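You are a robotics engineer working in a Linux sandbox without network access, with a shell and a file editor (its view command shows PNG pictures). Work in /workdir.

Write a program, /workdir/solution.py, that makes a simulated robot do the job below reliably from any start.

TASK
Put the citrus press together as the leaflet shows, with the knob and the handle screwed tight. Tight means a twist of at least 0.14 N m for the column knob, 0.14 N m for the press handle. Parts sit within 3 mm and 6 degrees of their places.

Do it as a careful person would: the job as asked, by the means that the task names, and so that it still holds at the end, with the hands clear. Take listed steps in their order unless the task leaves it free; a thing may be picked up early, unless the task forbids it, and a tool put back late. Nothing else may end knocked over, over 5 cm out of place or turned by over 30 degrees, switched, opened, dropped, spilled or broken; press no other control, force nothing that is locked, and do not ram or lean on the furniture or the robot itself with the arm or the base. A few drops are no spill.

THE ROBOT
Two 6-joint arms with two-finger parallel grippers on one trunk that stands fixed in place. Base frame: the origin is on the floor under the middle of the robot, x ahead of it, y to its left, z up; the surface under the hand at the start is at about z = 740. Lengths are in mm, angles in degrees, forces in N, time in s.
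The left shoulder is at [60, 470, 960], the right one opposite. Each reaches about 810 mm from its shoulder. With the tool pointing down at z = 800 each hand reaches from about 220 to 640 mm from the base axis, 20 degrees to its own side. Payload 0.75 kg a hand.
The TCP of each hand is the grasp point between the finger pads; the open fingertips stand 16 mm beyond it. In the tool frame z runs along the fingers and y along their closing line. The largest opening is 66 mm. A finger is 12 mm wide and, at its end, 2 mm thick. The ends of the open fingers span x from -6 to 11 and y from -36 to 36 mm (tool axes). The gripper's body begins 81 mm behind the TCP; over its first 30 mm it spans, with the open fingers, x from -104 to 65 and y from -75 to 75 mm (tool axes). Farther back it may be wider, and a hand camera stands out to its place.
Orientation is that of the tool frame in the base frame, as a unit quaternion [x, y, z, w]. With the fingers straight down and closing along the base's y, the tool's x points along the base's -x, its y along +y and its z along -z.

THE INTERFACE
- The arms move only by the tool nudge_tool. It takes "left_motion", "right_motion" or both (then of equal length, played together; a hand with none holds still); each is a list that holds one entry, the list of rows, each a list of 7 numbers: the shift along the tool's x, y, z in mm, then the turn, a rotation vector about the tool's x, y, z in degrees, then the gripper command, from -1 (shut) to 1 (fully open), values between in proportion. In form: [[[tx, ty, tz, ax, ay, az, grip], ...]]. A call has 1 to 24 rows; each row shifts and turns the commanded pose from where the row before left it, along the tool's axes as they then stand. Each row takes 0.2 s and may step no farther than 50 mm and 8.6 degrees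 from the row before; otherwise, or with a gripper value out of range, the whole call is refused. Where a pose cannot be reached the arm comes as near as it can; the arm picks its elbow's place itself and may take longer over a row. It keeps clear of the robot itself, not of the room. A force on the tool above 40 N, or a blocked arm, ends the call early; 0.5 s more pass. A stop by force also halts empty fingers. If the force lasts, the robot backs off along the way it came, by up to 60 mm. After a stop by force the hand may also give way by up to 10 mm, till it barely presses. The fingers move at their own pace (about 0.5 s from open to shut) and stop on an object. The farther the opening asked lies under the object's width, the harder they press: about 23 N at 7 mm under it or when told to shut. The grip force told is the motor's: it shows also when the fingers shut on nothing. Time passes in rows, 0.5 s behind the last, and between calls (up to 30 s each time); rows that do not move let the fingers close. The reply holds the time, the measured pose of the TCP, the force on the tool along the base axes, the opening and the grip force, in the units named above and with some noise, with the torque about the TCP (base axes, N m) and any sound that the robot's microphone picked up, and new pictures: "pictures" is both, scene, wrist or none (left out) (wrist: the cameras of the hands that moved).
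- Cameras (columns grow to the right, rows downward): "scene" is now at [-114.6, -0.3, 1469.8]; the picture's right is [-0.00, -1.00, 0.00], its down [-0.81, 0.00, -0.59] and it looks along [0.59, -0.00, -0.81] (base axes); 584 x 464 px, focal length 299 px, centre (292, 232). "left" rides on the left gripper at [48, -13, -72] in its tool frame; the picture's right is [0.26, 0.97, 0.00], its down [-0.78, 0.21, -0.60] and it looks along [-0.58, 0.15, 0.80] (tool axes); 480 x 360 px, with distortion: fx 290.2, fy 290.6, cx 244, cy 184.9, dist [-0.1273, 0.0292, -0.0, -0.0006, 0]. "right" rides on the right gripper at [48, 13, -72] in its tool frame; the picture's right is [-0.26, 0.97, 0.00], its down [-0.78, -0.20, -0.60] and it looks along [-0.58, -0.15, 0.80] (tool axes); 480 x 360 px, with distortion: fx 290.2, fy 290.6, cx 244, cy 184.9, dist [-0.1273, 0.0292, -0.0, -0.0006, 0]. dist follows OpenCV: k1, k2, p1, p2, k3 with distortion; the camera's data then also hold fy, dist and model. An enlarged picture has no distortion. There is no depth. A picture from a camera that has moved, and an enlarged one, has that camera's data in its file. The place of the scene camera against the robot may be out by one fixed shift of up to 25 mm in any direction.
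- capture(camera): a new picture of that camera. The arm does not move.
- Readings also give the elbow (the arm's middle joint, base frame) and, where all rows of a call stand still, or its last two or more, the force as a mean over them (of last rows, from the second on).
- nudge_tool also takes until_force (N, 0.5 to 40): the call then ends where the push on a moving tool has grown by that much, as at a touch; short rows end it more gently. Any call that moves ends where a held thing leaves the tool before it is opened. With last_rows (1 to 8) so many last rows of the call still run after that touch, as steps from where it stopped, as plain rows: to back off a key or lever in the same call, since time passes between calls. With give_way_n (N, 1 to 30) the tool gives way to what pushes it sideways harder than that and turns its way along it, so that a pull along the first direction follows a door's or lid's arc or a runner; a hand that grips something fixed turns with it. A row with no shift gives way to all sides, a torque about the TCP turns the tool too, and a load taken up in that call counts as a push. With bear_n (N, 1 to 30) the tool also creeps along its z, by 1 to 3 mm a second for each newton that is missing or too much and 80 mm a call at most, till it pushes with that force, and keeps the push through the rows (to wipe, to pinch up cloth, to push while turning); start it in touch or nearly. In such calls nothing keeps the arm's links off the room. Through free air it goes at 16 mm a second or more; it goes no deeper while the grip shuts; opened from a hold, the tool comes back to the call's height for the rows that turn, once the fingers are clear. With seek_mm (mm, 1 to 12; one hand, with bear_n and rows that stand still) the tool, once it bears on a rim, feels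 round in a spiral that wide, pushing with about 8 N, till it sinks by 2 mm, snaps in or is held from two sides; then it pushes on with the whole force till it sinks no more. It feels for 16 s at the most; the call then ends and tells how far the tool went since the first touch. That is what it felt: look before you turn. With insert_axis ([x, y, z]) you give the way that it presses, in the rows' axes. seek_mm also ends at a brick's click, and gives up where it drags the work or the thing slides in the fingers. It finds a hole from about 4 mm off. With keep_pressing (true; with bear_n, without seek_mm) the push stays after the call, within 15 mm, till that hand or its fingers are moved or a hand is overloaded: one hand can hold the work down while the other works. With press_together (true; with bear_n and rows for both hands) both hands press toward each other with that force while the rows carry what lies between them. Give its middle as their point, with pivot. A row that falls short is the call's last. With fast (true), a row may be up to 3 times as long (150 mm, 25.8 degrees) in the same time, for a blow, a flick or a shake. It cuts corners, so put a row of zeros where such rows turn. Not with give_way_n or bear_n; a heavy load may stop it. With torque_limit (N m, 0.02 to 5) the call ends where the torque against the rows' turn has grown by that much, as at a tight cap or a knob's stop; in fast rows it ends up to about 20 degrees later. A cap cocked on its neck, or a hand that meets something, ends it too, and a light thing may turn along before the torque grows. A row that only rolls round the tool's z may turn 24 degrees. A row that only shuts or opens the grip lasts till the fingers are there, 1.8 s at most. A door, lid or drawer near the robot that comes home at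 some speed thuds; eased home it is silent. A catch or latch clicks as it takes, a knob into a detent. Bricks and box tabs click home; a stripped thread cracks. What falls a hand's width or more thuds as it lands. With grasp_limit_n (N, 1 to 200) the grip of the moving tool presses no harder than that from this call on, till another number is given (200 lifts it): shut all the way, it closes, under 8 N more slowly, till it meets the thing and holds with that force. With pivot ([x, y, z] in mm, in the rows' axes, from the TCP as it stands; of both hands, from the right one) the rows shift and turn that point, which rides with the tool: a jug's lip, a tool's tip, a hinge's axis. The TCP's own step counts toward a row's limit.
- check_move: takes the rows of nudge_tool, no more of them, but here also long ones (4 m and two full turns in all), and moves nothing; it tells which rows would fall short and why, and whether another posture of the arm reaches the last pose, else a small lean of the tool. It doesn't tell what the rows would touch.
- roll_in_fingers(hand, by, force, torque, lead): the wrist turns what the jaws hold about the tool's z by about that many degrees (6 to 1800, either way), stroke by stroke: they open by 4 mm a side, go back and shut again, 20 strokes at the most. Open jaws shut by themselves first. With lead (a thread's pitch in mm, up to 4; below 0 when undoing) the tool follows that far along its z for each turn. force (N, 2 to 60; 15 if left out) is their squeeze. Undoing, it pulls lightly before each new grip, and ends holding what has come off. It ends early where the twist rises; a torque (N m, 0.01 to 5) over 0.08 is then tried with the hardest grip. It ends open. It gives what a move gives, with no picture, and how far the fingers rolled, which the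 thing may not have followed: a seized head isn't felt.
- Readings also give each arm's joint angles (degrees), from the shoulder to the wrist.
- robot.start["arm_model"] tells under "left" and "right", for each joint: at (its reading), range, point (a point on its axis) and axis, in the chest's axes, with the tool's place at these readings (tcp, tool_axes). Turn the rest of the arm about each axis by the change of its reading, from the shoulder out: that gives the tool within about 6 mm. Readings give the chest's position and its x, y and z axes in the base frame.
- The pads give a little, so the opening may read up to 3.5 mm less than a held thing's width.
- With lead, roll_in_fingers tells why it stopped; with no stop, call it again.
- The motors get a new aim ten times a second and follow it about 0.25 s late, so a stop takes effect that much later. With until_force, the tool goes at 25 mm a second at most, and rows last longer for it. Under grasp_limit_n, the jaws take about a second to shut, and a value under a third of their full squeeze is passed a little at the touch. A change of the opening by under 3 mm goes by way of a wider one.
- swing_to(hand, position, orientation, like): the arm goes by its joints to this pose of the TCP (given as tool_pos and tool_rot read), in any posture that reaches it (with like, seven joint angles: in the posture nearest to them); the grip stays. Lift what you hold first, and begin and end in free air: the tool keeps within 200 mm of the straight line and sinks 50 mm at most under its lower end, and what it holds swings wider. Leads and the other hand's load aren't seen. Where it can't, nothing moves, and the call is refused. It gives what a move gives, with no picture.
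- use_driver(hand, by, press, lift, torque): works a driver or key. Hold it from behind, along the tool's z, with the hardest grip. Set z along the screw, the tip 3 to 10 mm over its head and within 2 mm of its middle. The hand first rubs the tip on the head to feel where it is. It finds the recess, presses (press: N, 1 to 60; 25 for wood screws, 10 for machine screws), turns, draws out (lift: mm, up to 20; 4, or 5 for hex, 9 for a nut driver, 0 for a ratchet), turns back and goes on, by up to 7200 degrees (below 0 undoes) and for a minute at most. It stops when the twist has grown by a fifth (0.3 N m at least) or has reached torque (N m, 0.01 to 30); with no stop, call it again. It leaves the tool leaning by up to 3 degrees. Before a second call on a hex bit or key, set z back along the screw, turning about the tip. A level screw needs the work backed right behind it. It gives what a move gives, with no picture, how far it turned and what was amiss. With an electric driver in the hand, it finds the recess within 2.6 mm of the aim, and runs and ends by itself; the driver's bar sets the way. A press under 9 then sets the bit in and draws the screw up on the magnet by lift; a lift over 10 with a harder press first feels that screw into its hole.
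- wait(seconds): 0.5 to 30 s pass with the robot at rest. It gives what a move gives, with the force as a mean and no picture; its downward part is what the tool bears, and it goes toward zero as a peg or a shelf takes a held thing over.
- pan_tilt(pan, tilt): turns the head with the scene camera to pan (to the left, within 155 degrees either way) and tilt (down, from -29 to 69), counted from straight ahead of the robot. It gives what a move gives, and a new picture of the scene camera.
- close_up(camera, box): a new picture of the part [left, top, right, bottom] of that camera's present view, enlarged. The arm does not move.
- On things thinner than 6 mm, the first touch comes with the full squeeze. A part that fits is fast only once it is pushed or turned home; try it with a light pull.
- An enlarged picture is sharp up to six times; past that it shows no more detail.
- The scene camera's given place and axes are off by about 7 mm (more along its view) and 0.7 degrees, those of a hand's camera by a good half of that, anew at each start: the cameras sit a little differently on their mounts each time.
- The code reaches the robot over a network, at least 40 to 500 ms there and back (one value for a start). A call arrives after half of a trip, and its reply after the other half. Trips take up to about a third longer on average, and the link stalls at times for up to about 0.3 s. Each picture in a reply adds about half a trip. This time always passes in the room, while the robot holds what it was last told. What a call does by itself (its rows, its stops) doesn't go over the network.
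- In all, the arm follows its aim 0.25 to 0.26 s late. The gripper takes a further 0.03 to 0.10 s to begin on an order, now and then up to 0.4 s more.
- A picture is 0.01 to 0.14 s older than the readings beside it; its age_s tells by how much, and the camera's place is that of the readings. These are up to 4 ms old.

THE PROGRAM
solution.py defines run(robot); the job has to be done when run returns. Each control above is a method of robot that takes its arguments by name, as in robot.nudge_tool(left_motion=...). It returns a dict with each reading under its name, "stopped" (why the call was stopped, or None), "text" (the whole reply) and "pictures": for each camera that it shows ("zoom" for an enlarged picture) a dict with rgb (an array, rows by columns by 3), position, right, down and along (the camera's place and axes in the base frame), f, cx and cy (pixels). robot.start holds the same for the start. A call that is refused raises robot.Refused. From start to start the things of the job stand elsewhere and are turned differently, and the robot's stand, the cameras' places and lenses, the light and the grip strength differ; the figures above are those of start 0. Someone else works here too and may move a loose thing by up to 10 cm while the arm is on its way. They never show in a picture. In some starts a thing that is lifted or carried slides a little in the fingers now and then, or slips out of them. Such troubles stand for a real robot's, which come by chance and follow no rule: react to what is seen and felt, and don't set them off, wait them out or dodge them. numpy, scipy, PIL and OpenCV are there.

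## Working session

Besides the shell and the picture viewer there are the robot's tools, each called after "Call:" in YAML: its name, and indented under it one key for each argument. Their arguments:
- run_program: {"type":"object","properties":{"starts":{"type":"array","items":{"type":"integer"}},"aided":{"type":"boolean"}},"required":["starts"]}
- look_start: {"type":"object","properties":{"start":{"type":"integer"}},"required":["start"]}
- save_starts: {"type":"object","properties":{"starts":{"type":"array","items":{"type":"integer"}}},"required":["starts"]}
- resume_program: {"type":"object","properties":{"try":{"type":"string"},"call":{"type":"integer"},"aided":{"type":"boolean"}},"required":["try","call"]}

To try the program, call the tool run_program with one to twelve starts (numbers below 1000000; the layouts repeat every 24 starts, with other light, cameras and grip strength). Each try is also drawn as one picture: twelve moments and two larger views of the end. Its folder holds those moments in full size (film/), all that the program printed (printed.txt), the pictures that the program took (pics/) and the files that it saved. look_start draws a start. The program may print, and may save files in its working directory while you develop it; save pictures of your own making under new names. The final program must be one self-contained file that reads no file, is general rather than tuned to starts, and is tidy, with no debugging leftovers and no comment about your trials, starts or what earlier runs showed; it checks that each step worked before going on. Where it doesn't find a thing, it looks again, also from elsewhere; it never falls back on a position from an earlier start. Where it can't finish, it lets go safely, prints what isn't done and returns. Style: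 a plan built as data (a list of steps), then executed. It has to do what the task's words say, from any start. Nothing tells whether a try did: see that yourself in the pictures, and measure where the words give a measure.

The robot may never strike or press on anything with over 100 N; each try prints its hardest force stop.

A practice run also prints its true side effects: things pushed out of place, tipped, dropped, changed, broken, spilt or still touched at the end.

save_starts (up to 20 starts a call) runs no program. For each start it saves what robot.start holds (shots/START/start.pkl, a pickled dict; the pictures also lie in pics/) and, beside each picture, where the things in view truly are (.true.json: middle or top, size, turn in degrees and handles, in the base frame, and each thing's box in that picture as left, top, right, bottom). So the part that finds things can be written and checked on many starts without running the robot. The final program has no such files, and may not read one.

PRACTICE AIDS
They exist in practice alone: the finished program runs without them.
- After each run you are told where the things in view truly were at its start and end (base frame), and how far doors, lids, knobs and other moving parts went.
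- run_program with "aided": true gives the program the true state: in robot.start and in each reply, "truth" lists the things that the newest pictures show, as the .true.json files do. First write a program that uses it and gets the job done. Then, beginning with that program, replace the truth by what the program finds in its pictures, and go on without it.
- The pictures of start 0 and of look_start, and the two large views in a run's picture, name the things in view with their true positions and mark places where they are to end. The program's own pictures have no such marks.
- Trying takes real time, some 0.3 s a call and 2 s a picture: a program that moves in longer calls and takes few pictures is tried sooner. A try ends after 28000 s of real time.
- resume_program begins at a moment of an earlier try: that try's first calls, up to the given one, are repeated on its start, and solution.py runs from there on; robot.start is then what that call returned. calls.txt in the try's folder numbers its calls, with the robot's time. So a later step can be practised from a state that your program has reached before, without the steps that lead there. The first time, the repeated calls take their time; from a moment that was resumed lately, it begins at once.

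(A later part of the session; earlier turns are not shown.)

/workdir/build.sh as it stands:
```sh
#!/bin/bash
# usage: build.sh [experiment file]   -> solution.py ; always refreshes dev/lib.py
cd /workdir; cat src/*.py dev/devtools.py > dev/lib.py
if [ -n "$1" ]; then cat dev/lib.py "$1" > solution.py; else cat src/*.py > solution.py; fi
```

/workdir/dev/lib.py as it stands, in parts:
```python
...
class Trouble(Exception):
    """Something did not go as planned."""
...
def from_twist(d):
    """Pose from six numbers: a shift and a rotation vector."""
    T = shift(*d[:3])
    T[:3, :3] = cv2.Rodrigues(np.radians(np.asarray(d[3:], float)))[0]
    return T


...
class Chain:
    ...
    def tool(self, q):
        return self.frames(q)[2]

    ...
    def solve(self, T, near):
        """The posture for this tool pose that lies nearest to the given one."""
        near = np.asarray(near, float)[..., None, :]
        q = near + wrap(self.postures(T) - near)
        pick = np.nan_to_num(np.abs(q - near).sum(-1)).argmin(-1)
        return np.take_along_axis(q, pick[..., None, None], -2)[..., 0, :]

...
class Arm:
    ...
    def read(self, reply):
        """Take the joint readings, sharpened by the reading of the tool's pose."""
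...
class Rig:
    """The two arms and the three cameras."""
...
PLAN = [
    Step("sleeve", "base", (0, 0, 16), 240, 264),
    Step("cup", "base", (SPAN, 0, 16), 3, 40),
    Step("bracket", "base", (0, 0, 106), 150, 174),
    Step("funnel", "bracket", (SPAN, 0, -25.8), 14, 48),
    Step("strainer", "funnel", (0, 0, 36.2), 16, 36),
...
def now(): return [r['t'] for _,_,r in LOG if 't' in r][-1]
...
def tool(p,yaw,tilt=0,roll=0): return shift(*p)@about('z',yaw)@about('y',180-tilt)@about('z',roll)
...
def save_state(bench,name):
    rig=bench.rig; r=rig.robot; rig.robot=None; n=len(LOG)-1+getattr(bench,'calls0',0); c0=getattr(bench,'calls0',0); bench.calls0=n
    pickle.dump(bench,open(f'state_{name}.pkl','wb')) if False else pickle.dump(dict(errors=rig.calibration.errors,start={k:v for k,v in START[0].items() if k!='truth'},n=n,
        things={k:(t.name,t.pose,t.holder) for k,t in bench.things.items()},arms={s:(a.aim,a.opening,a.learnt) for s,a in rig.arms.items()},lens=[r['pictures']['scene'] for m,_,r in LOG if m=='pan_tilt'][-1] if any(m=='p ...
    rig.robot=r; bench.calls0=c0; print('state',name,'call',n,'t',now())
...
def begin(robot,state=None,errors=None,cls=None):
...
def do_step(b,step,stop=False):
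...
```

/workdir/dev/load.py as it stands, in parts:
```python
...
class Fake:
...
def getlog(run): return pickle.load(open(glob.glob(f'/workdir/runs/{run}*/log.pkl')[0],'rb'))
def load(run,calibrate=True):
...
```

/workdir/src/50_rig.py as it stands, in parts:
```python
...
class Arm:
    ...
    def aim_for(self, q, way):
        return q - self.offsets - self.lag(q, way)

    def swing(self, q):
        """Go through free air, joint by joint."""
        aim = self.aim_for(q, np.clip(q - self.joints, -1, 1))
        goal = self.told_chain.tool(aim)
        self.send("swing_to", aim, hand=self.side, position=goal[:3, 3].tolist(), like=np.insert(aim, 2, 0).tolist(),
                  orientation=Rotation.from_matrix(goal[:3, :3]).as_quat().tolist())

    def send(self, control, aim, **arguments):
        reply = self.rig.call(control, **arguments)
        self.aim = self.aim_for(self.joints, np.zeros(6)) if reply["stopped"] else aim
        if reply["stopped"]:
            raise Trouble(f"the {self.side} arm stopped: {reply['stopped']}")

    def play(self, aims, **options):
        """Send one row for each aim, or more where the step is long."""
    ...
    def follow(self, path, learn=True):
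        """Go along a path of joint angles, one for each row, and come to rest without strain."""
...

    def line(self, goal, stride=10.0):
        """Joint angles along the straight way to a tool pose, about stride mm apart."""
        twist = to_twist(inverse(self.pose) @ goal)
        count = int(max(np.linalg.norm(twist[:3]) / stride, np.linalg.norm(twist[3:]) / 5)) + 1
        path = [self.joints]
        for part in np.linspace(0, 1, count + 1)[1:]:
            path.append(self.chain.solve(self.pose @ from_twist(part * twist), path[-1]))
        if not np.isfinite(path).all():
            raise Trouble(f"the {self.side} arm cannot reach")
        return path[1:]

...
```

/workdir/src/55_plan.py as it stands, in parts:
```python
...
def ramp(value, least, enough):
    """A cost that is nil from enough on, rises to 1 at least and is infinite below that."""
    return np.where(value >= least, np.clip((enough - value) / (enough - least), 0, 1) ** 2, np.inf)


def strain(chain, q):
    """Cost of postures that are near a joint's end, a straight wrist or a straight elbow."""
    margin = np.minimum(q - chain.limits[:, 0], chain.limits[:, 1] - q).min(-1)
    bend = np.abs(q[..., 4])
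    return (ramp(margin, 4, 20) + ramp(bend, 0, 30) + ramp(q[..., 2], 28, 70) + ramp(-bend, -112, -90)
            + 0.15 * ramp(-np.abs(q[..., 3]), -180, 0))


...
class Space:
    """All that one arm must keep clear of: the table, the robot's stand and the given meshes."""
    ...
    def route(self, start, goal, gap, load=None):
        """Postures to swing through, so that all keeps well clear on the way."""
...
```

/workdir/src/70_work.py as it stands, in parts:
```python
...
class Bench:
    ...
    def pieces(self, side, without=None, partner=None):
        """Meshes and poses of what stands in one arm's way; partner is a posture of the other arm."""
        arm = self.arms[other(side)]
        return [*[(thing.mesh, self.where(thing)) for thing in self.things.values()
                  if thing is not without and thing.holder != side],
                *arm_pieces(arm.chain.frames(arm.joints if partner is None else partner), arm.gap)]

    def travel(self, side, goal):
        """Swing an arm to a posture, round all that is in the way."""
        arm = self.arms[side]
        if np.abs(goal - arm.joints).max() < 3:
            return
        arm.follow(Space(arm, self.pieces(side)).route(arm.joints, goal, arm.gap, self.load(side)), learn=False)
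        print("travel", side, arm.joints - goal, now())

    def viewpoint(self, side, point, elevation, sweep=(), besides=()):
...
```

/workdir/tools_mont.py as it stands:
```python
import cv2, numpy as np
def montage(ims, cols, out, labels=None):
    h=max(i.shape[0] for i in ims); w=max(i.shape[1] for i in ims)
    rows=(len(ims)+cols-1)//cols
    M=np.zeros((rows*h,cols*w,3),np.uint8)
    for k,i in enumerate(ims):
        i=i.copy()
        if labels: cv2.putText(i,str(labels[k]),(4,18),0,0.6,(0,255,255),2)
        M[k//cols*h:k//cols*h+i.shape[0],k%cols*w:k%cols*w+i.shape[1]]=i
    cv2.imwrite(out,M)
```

View /workdir/runs/014_start0/sheet1.png

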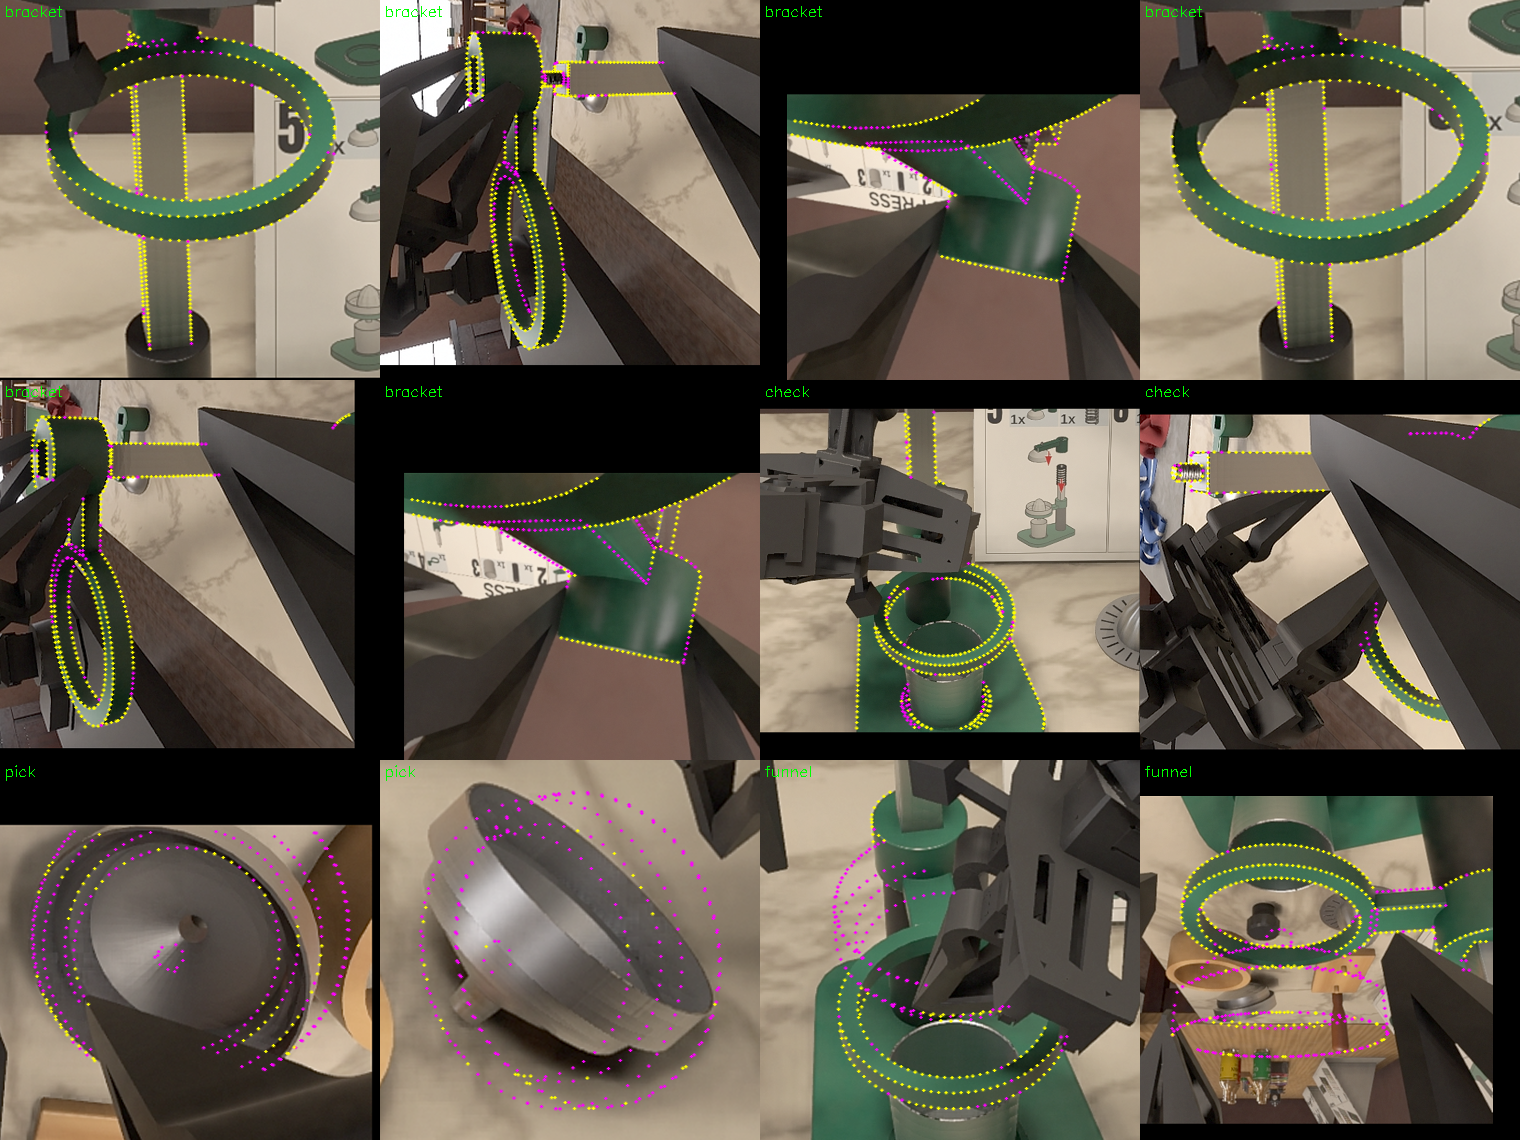

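```bash
cd /workdir/dev; cat > t20.py <<'E'
from load import *
LOG=getlog('014'); d=pickle.load(open('../runs/014_start0/state_spring.pkl','rb'))
rig=Rig(Fake(d['start'])); a=rig.arms['left']; aim=d['arms']['left'][0]
for i,(n,k,r) in enumerate(LOG):
    if i>d['n']-62 and i<d['n']-62+7 and 'left_motion' in k:
        for row in k['left_motion'][0]: aim=a.told_chain.solve(a.told_chain.tool(aim)@from_twist(row[:6]),aim); print('   ',aim)
        a.read(r); print(i,r['t'],a.reading,r['stopped'],[l for l in r['text'].split('\n') if ':' not in l[:24]])
E
python3 t20.py
```

```text
    [  28.11   33.     85.7   102.51   41.56 -114.94]
    [  27.89   30.13   84.81  101.86   41.16 -114.31]
    [  27.67   27.26   83.92  101.21   40.77 -113.68]
    [  27.44   24.4    83.03  100.56   40.37 -113.05]
    [  27.22   21.53   82.13   99.91   39.97 -112.41]
    [  27.     18.66   81.24   99.26   39.58 -111.78]
    [  26.78   15.79   80.35   98.61   39.18 -111.15]
    [  26.56   12.92   79.46   97.96   38.78 -110.52]
    [  26.33   10.05   78.56   97.31   38.38 -109.89]
    [  26.11    7.18   77.67   96.66   37.99 -109.26]
    [  25.89    4.31   76.78   96.01   37.59 -108.63]
    [  25.37    5.19   79.21   92.93   34.32 -104.57]
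    [  24.84    6.08   81.64   89.86   31.04 -100.51]
    [ 24.32   6.96  84.08  86.79  27.77 -96.45]
    [ 23.79   7.85  86.51  83.72  24.49 -92.39]
    [ 23.27   8.73  88.95  80.65  21.22 -88.34]
    [ 22.74   9.62  91.38  77.58  17.94 -84.28]
    [ 22.22  10.5   93.81  74.51  14.67 -80.22]
    [ 21.69  11.39  96.25  71.44  11.39 -76.16]
    [ 21.17  12.27  98.68  68.37   8.12 -72.1 ]
    [ 20.64  13.15 101.12  65.3    4.84 -68.04]
182 493.6 [ 20.48  13.74 101.46  75.72   5.29 -78.58] None ["left joints allow a turn about the tool's z of: [110.0, -260.0]"]
    [ 20.12  14.04 103.55  62.23   1.57 -63.99]
    [ 19.59  14.92 105.98  59.16  -1.71 -59.93]
    [ 19.07  15.81 108.42  56.09  -4.98 -55.87]
    [ 18.54  16.69 110.85  53.02  -8.26 -51.81]
    [ 18.02  17.58 113.28  49.95 -11.53 -47.75]
    [ 17.5   18.46 115.72  46.88 -14.81 -43.69]
    [ 16.97  19.35 118.15  43.81 -18.08 -39.64]
    [ 16.45  20.23 120.59  40.74 -21.36 -35.58]
    [ 15.92  21.11 123.02  37.67 -24.63 -31.52]
    [ 15.4   22.   125.45  34.6  -27.91 -27.46]
    [ 14.87  22.88 127.89  31.53 -31.18 -23.4 ]
    [ 14.35  23.77 130.32  28.46 -34.46 -19.35]
    [ 13.82  24.65 132.76  25.39 -37.73 -15.29]
    [ 13.3   25.54 135.19  22.32 -41.01 -11.23]
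    [ 12.77  26.42 137.62  19.25 -44.28  -7.17]
    [ 12.25  27.31 140.06  16.18 -47.55  -3.11]
    [ 11.72  28.19 142.49  13.11 -50.83   0.95]
    [ 11.72  28.19 142.49  13.11 -50.83   0.95]
    [ 11.72  28.19 142.49  13.11 -50.83   0.95]
    [ 11.89  27.14 142.06  13.23 -50.76   0.86]
183 494.9 [ 19.99  14.89 104.46  76.94   0.73 -78.16] None ["left hand out of reach, approached as far as the arm can: row 2 (row 2: the arm can't take that pose from this posture; short by 18.0 mm and 2.0 degrees)", "left joints allow a turn about the tool's z of: [150.0, -350.0]"]
    [ 11.89  27.14 142.06  13.23 -50.76   0.86]
184 496.0 [ 19.98  14.91 104.51  76.79   0.63 -78.01] None ["left joints allow a turn about the tool's z of: [170.0, -350.0]"]
```

```bash
cd /workdir; python3 - <<'E'
s=open('src/70_work.py').read()
s=s.replace("""        arm.follow(Space(arm, self.pieces(side)).route(arm.joints, goal, arm.gap, self.load(side)), learn=False)
        print("travel", side, arm.joints - goal, now())
""","""        arm.travel(Space(arm, self.pieces(side)).route(arm.joints, goal, arm.gap, self.load(side)))
""")
open('src/70_work.py','w').write(s)
s=open('src/50_rig.py').read()
s=s.replace("""        self.aim = self.aim_for(self.joints, np.zeros(6)) if reply["stopped"] else aim
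        if reply["stopped"]:
            raise Trouble(f"the {self.side} arm stopped: {reply['stopped']}")
""","""        self.aim = aim
        if reply["stopped"] or "out of reach" in reply["text"]:
            self.aim = self.aim_for(self.joints, np.zeros(6))
            raise Trouble(f"the {self.side} arm stopped: {reply['stopped'] or 'out of reach'}")
""")
s=s.replace("    def line(self","""    def travel(self, postures):
        \"\"\"Go through free air from posture to posture; rows cannot lead through a straight wrist, so there it swings.\"\"\"
        path = [self.joints]
        for q in postures:
            path += list(np.linspace(path[-1], q, int(np.abs(q - path[-1]).max() / 3) + 2)[1:])
        runs = [list(run) for bent, run in itertools.groupby(path, lambda q: abs(q[4]) > 12) if bent]
        for run in runs:
            if run[0] is not path[0]:
                self.swing(run[0])
            if len(run) > 3:
                self.play([self.aim_for(q, np.zeros(6)) for q in run[len(run) % 2 + 1::2]])
        self.swing(path[-1])

    def line(self""")
open('src/50_rig.py','w').write(s)
s=open('src/55_plan.py').read()
s=s.replace("ramp(bend, 0, 30)","ramp(bend, 10, 32)")
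open('src/55_plan.py','w').write(s)
E
cat > dev/exp9.py <<'E'
@guarded
def run(robot):
    b=begin(robot,'/workdir/runs/014_start0/state_spring.pkl')
    do_step(b,PLAN[6])
    h=do_step(b,PLAN[7],True); pickle.dump((h.turn,h.grip.opening),open('hold.pkl','wb')); save_state(b,'handle_hover')
E
./build.sh dev/exp9.py
```

```text
(no output)
```

Call:
resume_program:
  try: "014_start0"
  call: 242

```text
start 0: the program ran to its end; ended at 623 s after 76 calls; force stops 0; side effects: cp handle is still touched; picture: runs/015_start0/film.png
truly, at the start (base frame, mm): press base middle [500.0, 18.0, 874.0], turned -81.0 degrees; juice cup middle [322.0, 28.0, 768.0], turned 64.0 degrees; spacer sleeve middle [571.0, 224.0, 785.0], turned -171.0 degrees; ring bracket middle [440.0, 262.0, 754.0], turned -110.0 degrees; juice funnel middle [410.0, -329.0, 764.0], turned -159.0 degrees; strainer cone middle [548.0, -146.0, 761.0], turned 117.0 degrees; coil spring middle [663.0, 152.0, 777.0], turned -63.0 degrees; press head middle [498.0, 421.0, 768.0], turned -90.0 degrees; column knob middle [449.0, -144.0, 754.0], turned -97.0 degrees; press handle middle [559.0, -395.0, 789.0], turned -16.0 degrees; drying ring middle [381.0, -229.0, 760.0], turned 90.0 degrees; peg board middle [548.0, -295.0, 751.0], turned -90.0 degrees
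truly, at the end (base frame, mm): press base middle [500.0, 18.0, 874.0], turned -81.0 degrees; juice cup middle [465.0, 13.0, 784.0], turned 162.0 degrees; ring bracket middle [499.0, 18.0, 859.0], turned -81.0 degrees; juice funnel middle [410.0, -329.0, 764.0], turned -159.0 degrees; strainer cone middle [462.0, 15.0, 876.0], turned 96.0 degrees; coil spring middle [559.0, 27.0, 912.0], turned -97.0 degrees; press head middle [503.0, 19.0, 976.0], turned -81.0 degrees; column knob middle [449.0, -144.0, 754.0], turned -97.0 degrees; press handle middle [474.0, 15.0, 1059.0], turned 55.0 degrees; drying ring middle [381.0, -229.0, 760.0], turned 90.0 degrees; leaflet middle [721.0, -220.0, 873.0], turned -90.0 degrees
== head left 0.69 tilt 60 w 22 [ 59.17  47.33  49.59 -59.72  68.19  84.58]
pick moved [ 0.96  0.11  1.15 -0.19  0.14  0.13]
gap 23.5 22
lifted 23.5 [-2.62 -0.97 -1.8 ]
watcher [20.6  44.15 65.98 94.24 68.99 54.77]
in hand [-0.53  2.31 -0.55 -0.11 -0.05 -0.37] support [-0.05  0.07  0.29  0.03  0.06 -0.  ]
in hand [-0.14 -0.05  0.38  0.09 -0.07  0.33] support [-0.07  0.07  0.07  0.03 -0.01  0.01]
aim [ 0.31 -0.25 -4.58 -0.3  -0.21 -0.11]
entry [-0.09 -0.71 -1.78  0.08  0.03  0.27]
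down [-0.31 -0.29  4.2  -0.33  0.74  0.08]
check [-0.32 -0.02  1.    0.2   0.8   0.19]
state head call 287 t 561.6
== handle right 0.02 tilt 60 w 26 [ 42.65  26.28  74.32  47.85  31.19 -58.39]
pick moved [-0.59  0.02 -0.08  0.02 -0.09 -0.27]
gap 23.5 26
lifted 23.5 [0.49 1.18 0.77]
watcher [ 19.9   27.9   77.53  74.06  73.94 -19.28]
in hand [ 1.3  -0.07  0.81 -1.41  0.04 -0.46] support [-0.33 -0.63 -0.69 -0.17  0.18 -0.36]
in hand [ 0.12  0.13 -0.02  0.03 -0.15 -0.24] support [-0.07 -0.04 -0.11 -0.06  0.16  0.04]
state handle_hover call 318 t 621.8
```

```bash
cd /workdir; ls; ls src dev runs; wc -l src/*; cat build.sh
```

```text
build.sh
dev
pics
runs
shots
solution.py
src
start0
tmp
tools_mont.py
dev:
ba0.py
devtools.py
exp1.py
exp2.py
exp3.py
exp4.py
exp5.py
exp6.py
exp7.py
exp8.py
exp9.py
expbase.py
fing.py
fit0.py
geo.py
geo2.py
geo3.py
kin0.py
lag.py
lib.py
load.py
obs0.py
plan0.py
plot.py
reg0.py
shapefit.py
t1.py
t10.py
t11.py
t12.py
t13.py
t14.py
t15.py
t16.py
t17.py
t18.py
t19.py
t2.py
t20.py
t3.py
t4.py
t5.py
t6.py
t7.py
t8.py
t9.py
vis.py

runs:
003_start0
004_start0
005_start25
005_start26
005_start27
005_start28
005_start34
005_start35
005_start38
005_start40
005_start42
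005_start47
006_start0
007_start0
008_start0
009_start0
010_start0
011_start0
012_start0
013_start0
014_start0
015_start0

src:
00_head.py
10_chain.py
20_view.py
30_shape.py
35_parts.py
40_fit.py
50_rig.py
55_plan.py
70_work.py
75_job.py
   95 src/00_head.py
   66 src/10_chain.py
  227 src/20_view.py
  132 src/30_shape.py
   67 src/35_parts.py
  125 src/40_fit.py
  184 src/50_rig.py
  241 src/55_plan.py
  130 src/70_work.py
   25 src/75_job.py
 1292 total
#!/bin/bash
# usage: build.sh [experiment file]   -> solution.py ; always refreshes dev/lib.py
cd /workdir; cat src/*.py dev/devtools.py > dev/lib.py
if [ -n "$1" ]; then cat dev/lib.py "$1" > solution.py; else cat src/*.py > solution.py; fi
```

```bash
cd /workdir; cat src/00_head.py src/10_chain.py src/20_view.py
```

```text
"""Put the citrus press together as its leaflet shows.

The program first calibrates cameras and arms against the veins of the table top. It finds
the parts by fitting their shapes to pictures, plans a grip for each, carries it to its place,
guides it home and checks by eye that it sits there. Lengths are in mm, angles in degrees.
"""
import copy
import itertools
from dataclasses import dataclass, field
from functools import cached_property

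import cv2
import numpy as np
from numpy.lib.stride_tricks import sliding_window_view
from scipy.linalg import block_diag
from scipy.signal import fftconvolve
from scipy.spatial import ConvexHull, cKDTree
from scipy.spatial.transform import Rotation

SIDES = ("left", "right")
TABLE = 740.0


class Trouble(Exception):
    """Something did not go as planned."""


# ---------------------------------------------------------------- geometry

def unit(v):
    return v / np.maximum(np.linalg.norm(v, axis=-1, keepdims=True), 1e-12)


def shift(x=0.0, y=0.0, z=0.0):
    """Pose (4 x 4) of a pure shift; arrays give a stack of poses."""
    x, y, z = np.broadcast_arrays(x, y, z)
    T = np.tile(np.eye(4), x.shape + (1, 1))
    T[..., :3, 3] = np.stack([x, y, z], -1)
    return T


def about(axis, angle):
    """Pose of a turn about axis "x", "y" or "z"; an array gives a stack of poses."""
    a = np.radians(angle)
    i, j = {"x": (1, 2), "y": (2, 0), "z": (0, 1)}[axis]
    T = np.tile(np.eye(4), np.shape(a) + (1, 1))
    T[..., i, i] = T[..., j, j] = np.cos(a)
    T[..., j, i] = np.sin(a)
    T[..., i, j] = -np.sin(a)
    return T


def from_twist(d):
    """Pose from six numbers: a shift and a rotation vector."""
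    T = shift(*d[:3])
    T[:3, :3] = cv2.Rodrigues(np.radians(np.asarray(d[3:], float)))[0]
    return T


def to_twist(T):
    turn = Rotation.from_matrix(T[..., :3, :3]).as_rotvec(degrees=True)
    return np.concatenate([T[..., :3, 3], turn], -1)


def from_axes(axes, position):
    T = shift(*position)
    u, _, v = np.linalg.svd(np.transpose(axes))
    T[:3, :3] = u @ v
    return T


def inverse(T):
    return np.linalg.inv(T)


def move(T, points):
    """The points carried by a pose, or by each of a stack of poses."""
    points = np.asarray(points, float)
    if points.ndim == 1:
        return T[..., :3, :3] @ points + T[..., :3, 3]
    return points @ np.swapaxes(T[..., :3, :3], -1, -2) + T[..., None, :3, 3]


def heading(T):
    return np.degrees(np.arctan2(T[..., 1, 0], T[..., 0, 0]))


def angle_between(a, b):
    return np.degrees(np.arccos(np.clip((unit(a) * unit(b)).sum(-1), -1, 1)))


def wrap(angle, period=360.0):
    return (angle + period / 2) % period - period / 2


# ---------------------------------------------------------------- kinematics

JOINTS = [0, 1, 3, 4, 5, 6]     # the third of the seven angles in a reading is no joint


class Chain:
    """Waist, shoulder, elbow and a three-joint wrist, measured off the robot's arm model."""

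    def __init__(self, model, chest):
        points = np.array(model["point"])
        self.limits = np.array(model["range"])[JOINTS]
        self.root = shift(*(points[1] + np.round(chest)))
        self.sign = np.sign(model["axis"][0][2])
        upper = points[3] - points[1]
        self.upper = np.linalg.norm(upper)
        self.bend = angle_between(upper, np.array([0, 0, 1.0])) * np.sign(upper[0]) - model["at"][1]
        self.fore = np.linalg.norm(points[5] - points[3])
        self.hand = np.linalg.norm(model["tcp"] - points[5])

    def frames(self, q):
        """Poses of the elbow, the wrist and the tool."""
        q = np.moveaxis(np.asarray(q, float), -1, 0)
        elbow = (self.root @ about("z", self.sign * q[0]) @ about("y", q[1] + self.bend)
                 @ shift(z=self.upper) @ about("y", q[2] - self.bend - 90))
        wrist = elbow @ shift(self.fore) @ about("x", self.sign * q[3])
        tool = (wrist @ about("y", q[4]) @ about("x", self.sign * q[5])
                @ shift(self.hand) @ about("y", 90))
        return elbow, wrist, tool

    def tool(self, q):
        return self.frames(q)[2]

    def postures(self, T):
        """Joint angles for both turns of the wrist (last but one axis); NaN beyond reach."""
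        T = inverse(self.root) @ T
        wrist = T[..., :3, 3] - self.hand * T[..., :3, 2]
        d = np.linalg.norm(wrist, axis=-1)
        a, b = self.upper, self.fore
        with np.errstate(invalid="ignore"):
            at_shoulder = np.degrees(np.arccos((a * a + d * d - b * b) / (2 * a * d)))
            at_wrist = np.degrees(np.arccos((b * b + d * d - a * a) / (2 * b * d)))
        azimuth = np.degrees(np.arctan2(wrist[..., 1], wrist[..., 0]))
        rise = np.degrees(np.arcsin(wrist[..., 2] / d))
        shoulder = 90 - rise - at_shoulder - self.bend
        pitch = at_wrist - rise
        M = about("y", -pitch) @ about("z", -azimuth) @ T @ about("y", -90)
        found = []
        for s in (1, -1):
            hand = np.degrees([self.sign * np.arctan2(s * M[..., 1, 0], -s * M[..., 2, 0]),
                               s * np.arccos(np.clip(M[..., 0, 0], -1, 1)),
                               self.sign * np.arctan2(s * M[..., 0, 1], s * M[..., 0, 2])])
            found.append(np.stack([self.sign * azimuth, shoulder, pitch - shoulder + 90, *hand], -1))
        return np.stack(found, -2)

    def solve(self, T, near):
        """The posture for this tool pose that lies nearest to the given one."""
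        near = np.asarray(near, float)[..., None, :]
        q = near + wrap(self.postures(T) - near)
        pick = np.nan_to_num(np.abs(q - near).sum(-1)).argmin(-1)
        return np.take_along_axis(q, pick[..., None, None], -2)[..., 0, :]

    def jacobian(self, q):
        """Shift and turn of the tool, in its own axes, for each degree of each joint."""
        return to_twist(inverse(self.tool(q)) @ self.tool(q + 0.01 * np.eye(6))).T / 0.01


# ---------------------------------------------------------------- pictures

class View:
    """One picture with its lens and the pose of its camera."""

    def __init__(self, picture):
        self.rgb = picture["rgb"]
        self.size = np.array(self.rgb.shape[1::-1])
        self.told = from_axes([picture[k] for k in ("right", "down", "along")], picture["position"])
        self.pose = self.told
        self.focal = np.array([picture["f"], picture.get("fy", picture["f"])])
        self.centre = np.array([picture["cx"], picture["cy"]]) - 0.5
        self.dist = np.array(picture.get("dist", np.zeros(5)), float)
        self.side = None        # the hand that carries the camera, if any
        self.hands = {}         # side -> (joint readings, finger gap) when it was taken
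        self.frames = {}        # side -> poses of the elbow, the wrist and the tool then

    @property
    def eye(self):
        return self.pose[:3, 3]

    @cached_property
    def light(self):
        """The picture with its gamma undone, so that a blurred edge stays in its place."""
        return blur((self.rgb / 255.0) ** 2.2, 0.7)

    @cached_property
    def slopes(self):
        """Slopes of the brightness to the right and downward, for each colour."""
        return [cv2.Sobel(self.light, -1, *order, scale=1 / 8) for order in ((1, 0), (0, 1))]

    def pixels(self, local):
        """Pixels of points given in the camera's own axes."""
        depth = np.maximum(local[..., 2], 1e-3)
        x, y = local[..., 0] / depth, local[..., 1] / depth
        if self.dist.any():
            k1, k2, p1, p2, _ = self.dist
            r2 = np.minimum(x * x + y * y, 2.0)
            gain = 1 + k1 * r2 + k2 * r2 * r2 + 2 * (p1 * y + p2 * x)
            x, y = gain * x + p2 * r2, gain * y + p1 * r2
        return np.stack([x, y], -1) * self.focal + self.centre

    def project(self, points):
        return self.pixels((np.asarray(points, float) - self.eye) @ self.pose[:3, :3])

    def inside(self, pixels, border=2):
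        within = (pixels >= border) & (pixels < self.size - 1 - border)
        return within[..., 0] & within[..., 1]

    def sample(self, image, pixels):
        pixels = np.asarray(pixels, np.float32)
        return cv2.remap(image, pixels[..., 0], pixels[..., 1], cv2.INTER_LINEAR,
                         borderMode=cv2.BORDER_REPLICATE)

    def on_level(self, pixel, z):
        """The point at height z that an undistorted picture shows at this pixel."""
        return meet_level(self.pose, np.append((pixel - self.centre) / self.focal, 1), z)


def meet_level(camera, rays, z):
    """Where rays, given in a camera's axes, meet the level z."""
    d = rays @ camera[:3, :3].T
    return camera[:3, 3] + d * (z - camera[2, 3]) / d[..., 2:]


def log_colour(rgb):
    return np.log(rgb.astype(np.float32) + 6)


def chroma(colour):
    return colour[..., :2] - colour[..., 1:]


def blur(image, sigma):
    return cv2.GaussianBlur(np.asarray(image, np.float32), (0, 0), sigma)


# ---------------------------------------------------------------- calibration

WORK_AREA = ((190, 790), (-600, 690))       # x and y range that the arms can serve


class TableMap:
    """The veins of the table top as the scene camera sees them, laid out flat."""

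    def __init__(self, views, step):
        self.step, self.camera = step, views[0].pose
        x, y = np.meshgrid(*[np.arange(*span, step) for span in WORK_AREA], indexing="ij")
        self.grid = np.stack([x, y, np.full(x.shape, TABLE)], -1)
        colour, seen = np.zeros(self.grid.shape, np.float32), np.zeros(x.shape, bool)
        for view in views:
            flat, shown = self.flatten(view)
            both = shown & seen
            if both.any():
                flat += np.median(colour[both] - flat[both], axis=0)
            colour[shown & ~seen] = flat[shown & ~seen]
            seen |= shown
        self.veins, self.bare = self.find_veins(colour, seen, seen)

    def flatten(self, view):
        local = (self.grid - view.eye) @ view.pose[:3, :3]
        pixels = view.pixels(local)
        shown = view.inside(pixels) & (local[..., 2] > 30)
        if view.side:
            shown &= np.linalg.norm(local, axis=-1) < min(600, 3.5 * (view.eye[2] - TABLE))
        return view.sample(blur(log_colour(view.rgb), self.step / 3), pixels), shown

    def find_veins(self, colour, shown, likely):
        """Fine contrast of the cells that have the table's colour, and which cells those are."""
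        light = colour.mean(-1)
        top = colour[likely & (light >= np.percentile(light[likely], 55))]
        top = np.median(top, axis=0)
        bare = shown & (np.abs(chroma(colour - top)).max(-1) < 0.12) & (light > top.mean() - 0.6)
        bare = cv2.erode(bare.astype(np.uint8), np.ones((int(8 / self.step),) * 2)).astype(np.float32)
        fine, broad = (blur(light * bare, s / self.step) / (blur(bare, s / self.step) + 1e-6)
                       for s in (self.step, 7.5))
        return np.clip((fine - broad) * bare, -0.08, 0.08), bare

    def match(self, view, patch, search, tolerance):
        """Rays of a hand picture and of the scene camera to the same veins, with their weights."""
        colour, shown = self.flatten(view)
        likely = shown & (self.bare > 0)
        if likely.sum() < 400:
            return None
        veins, bare = self.find_veins(colour, shown, likely)
        half, reach = int(patch / 2 / self.step), int(search / self.step)
        marks, masks = (sliding_window_view(image, (2 * half + 1,) * 2)[::half, ::half] for image in (veins, bare))
        rich = (masks.mean((2, 3)) > 0.6) & (marks.std((2, 3)) > 0.004)
        if rich.sum() < 10:
            return None
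        marks, masks = marks[rich][:, ::-1, ::-1], masks[rich][:, ::-1, ::-1]
        near = sliding_window_view(np.pad(self.veins, reach), (2 * (half + reach) + 1,) * 2)[::half, ::half][rich]
        power = fftconvolve(near * near, masks, "valid", (1, 2)).clip(0) + 1e-3
        likes = fftconvolve(near, marks, "valid", (1, 2)) / np.sqrt(power * (marks ** 2).sum((1, 2), keepdims=True))
        found = []
        for like, here in zip(likes, self.grid[tuple(half * (np.argwhere(rich).T + 1))]):
            a, b = np.unravel_index(like.argmax(), like.shape)
            if like[a, b] < 0.6 or min(a, b) == 0 or max(a, b) == 2 * reach:
                continue
            w = like[a - 1:a + 2, b - 1:b + 2]
            mixed = (w[0, 2] + w[2, 0] - w[0, 0] - w[2, 2]) / 4
            sharp = np.array([[2 * w[1, 1] - w[0, 1] - w[2, 1], mixed], [mixed, 2 * w[1, 1] - w[1, 0] - w[1, 2]]])
            if np.linalg.eigvalsh(sharp)[0] > 0.01:
                peak = np.linalg.solve(sharp, [w[2, 1] - w[0, 1], w[1, 2] - w[1, 0]]) / 2 + [a, b] - reach
                weight = np.linalg.cholesky(sharp / (1.1 - like[a, b])).T / self.step
                found.append((here, here + [*peak * self.step, 0], weight))
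        if len(found) < 10:
            return None
        here, there, weight = map(np.array, zip(*found))
        _, agree = cv2.findHomography(here[:, :2], there[:, :2], cv2.RANSAC, tolerance)
        agree = agree.ravel() > 0
        if agree.sum() < 10:
            return None
        return move(inverse(view.pose), here[agree]), move(inverse(self.camera), there[agree]), weight[agree]


def robust_step(residuals, x, spread, scale):
    """Solve the linearised problem, with outliers weighted down and x held to zero by its spread."""
    r = residuals(x)
    J = np.array([residuals(x + d) - r for d in 0.01 * np.eye(len(x))]) / 0.01
    prior, step = np.diag((0.5 / spread) ** 2), np.zeros(len(x))
    for width in np.geomspace(8 * scale, scale, 10):
        weighted = J / (1 + ((r + step @ J) / width) ** 2)
        step = -np.linalg.solve(weighted @ J.T + prior, weighted @ r + prior @ x)
    return x + step


class Calibration:
    """Errors of the scene camera's pose and, for each arm, of its joint readings, its camera and its foot."""

    SPREAD = np.array([20] * 3 + [1] * 3 + 2 * ([2.5] * 6 + [3.5] * 3 + [0.4] * 3 + [2] * 3 + [0.3] * 2))

    def __init__(self, start):
        self.told_chains, self.told_mounts = {}, {}
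        for side in SIDES:
            model = start["arm_model"][side]
            self.told_chains[side] = Chain(model, start["chest position"])
            tool = from_axes(model["tool_axes"], model["tcp"] + np.round(start["chest position"]))
            self.told_mounts[side] = inverse(tool) @ View(start["pictures"][side]).told
        self.assume(np.zeros(len(self.SPREAD)))

    def assume(self, errors):
        self.errors, self.scene = errors, from_twist(errors[:6])
        self.offsets, self.mounts, self.chains = {}, {}, {}
        for side, own in zip(SIDES, errors[6:].reshape(2, -1)):
            self.offsets[side] = own[:6]
            self.mounts[side] = self.told_mounts[side] @ from_twist(own[6:12])
            self.chains[side] = copy.copy(self.told_chains[side])
            self.chains[side].root = self.told_chains[side].root @ from_twist([*own[12:], 0])

    def camera(self, view):
        if view.side is None:
            return view.told @ self.scene
        return self.chains[view.side].tool(view.hands[view.side][0] + self.offsets[view.side]) @ self.mounts[view.side]

    def place(self, view):
        """Note in a view where its camera and the arms truly were."""
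        view.pose = self.camera(view)
        view.frames = {side: self.chains[side].frames(view.hands[side][0] + self.offsets[side]) for side in SIDES}
        return view

    def adjust(self, scene, looks):
        """Make the hand pictures agree with the scene pictures on where the veins lie."""
        for step, patch, search, tolerance in ((3, 66, 75, 7), (1.5, 42, 12, 3), (1.5, 36, 5, 1.5)):
            for view in scene + looks:
                self.place(view)
            table = TableMap(scene, step)
            pairs = [(view, table.match(view, patch, search, tolerance)) for view in looks]
            pairs = [(view, rays) for view, rays in pairs if rays]

            def gaps(view, rays):
                here = meet_level(self.camera(view), rays[0], TABLE)
                there = meet_level(self.camera(scene[0]), rays[1], TABLE)
                return np.einsum("nij,nj->ni", rays[2], (here - there)[:, :2])

            def residuals(errors):
                self.assume(errors)
                return np.concatenate([gaps(*pair).ravel() for pair in pairs])

            for scale in (2.0, 0.5, 0.25) if pairs else ():
                self.assume(robust_step(residuals, self.errors, self.SPREAD, scale))
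        for view in scene + looks:
            self.place(view)
        good = [view.side for view, rays in pairs if np.median(np.abs(gaps(view, rays))) < 0.3]
        return {side: good.count(side) for side in SIDES}
```

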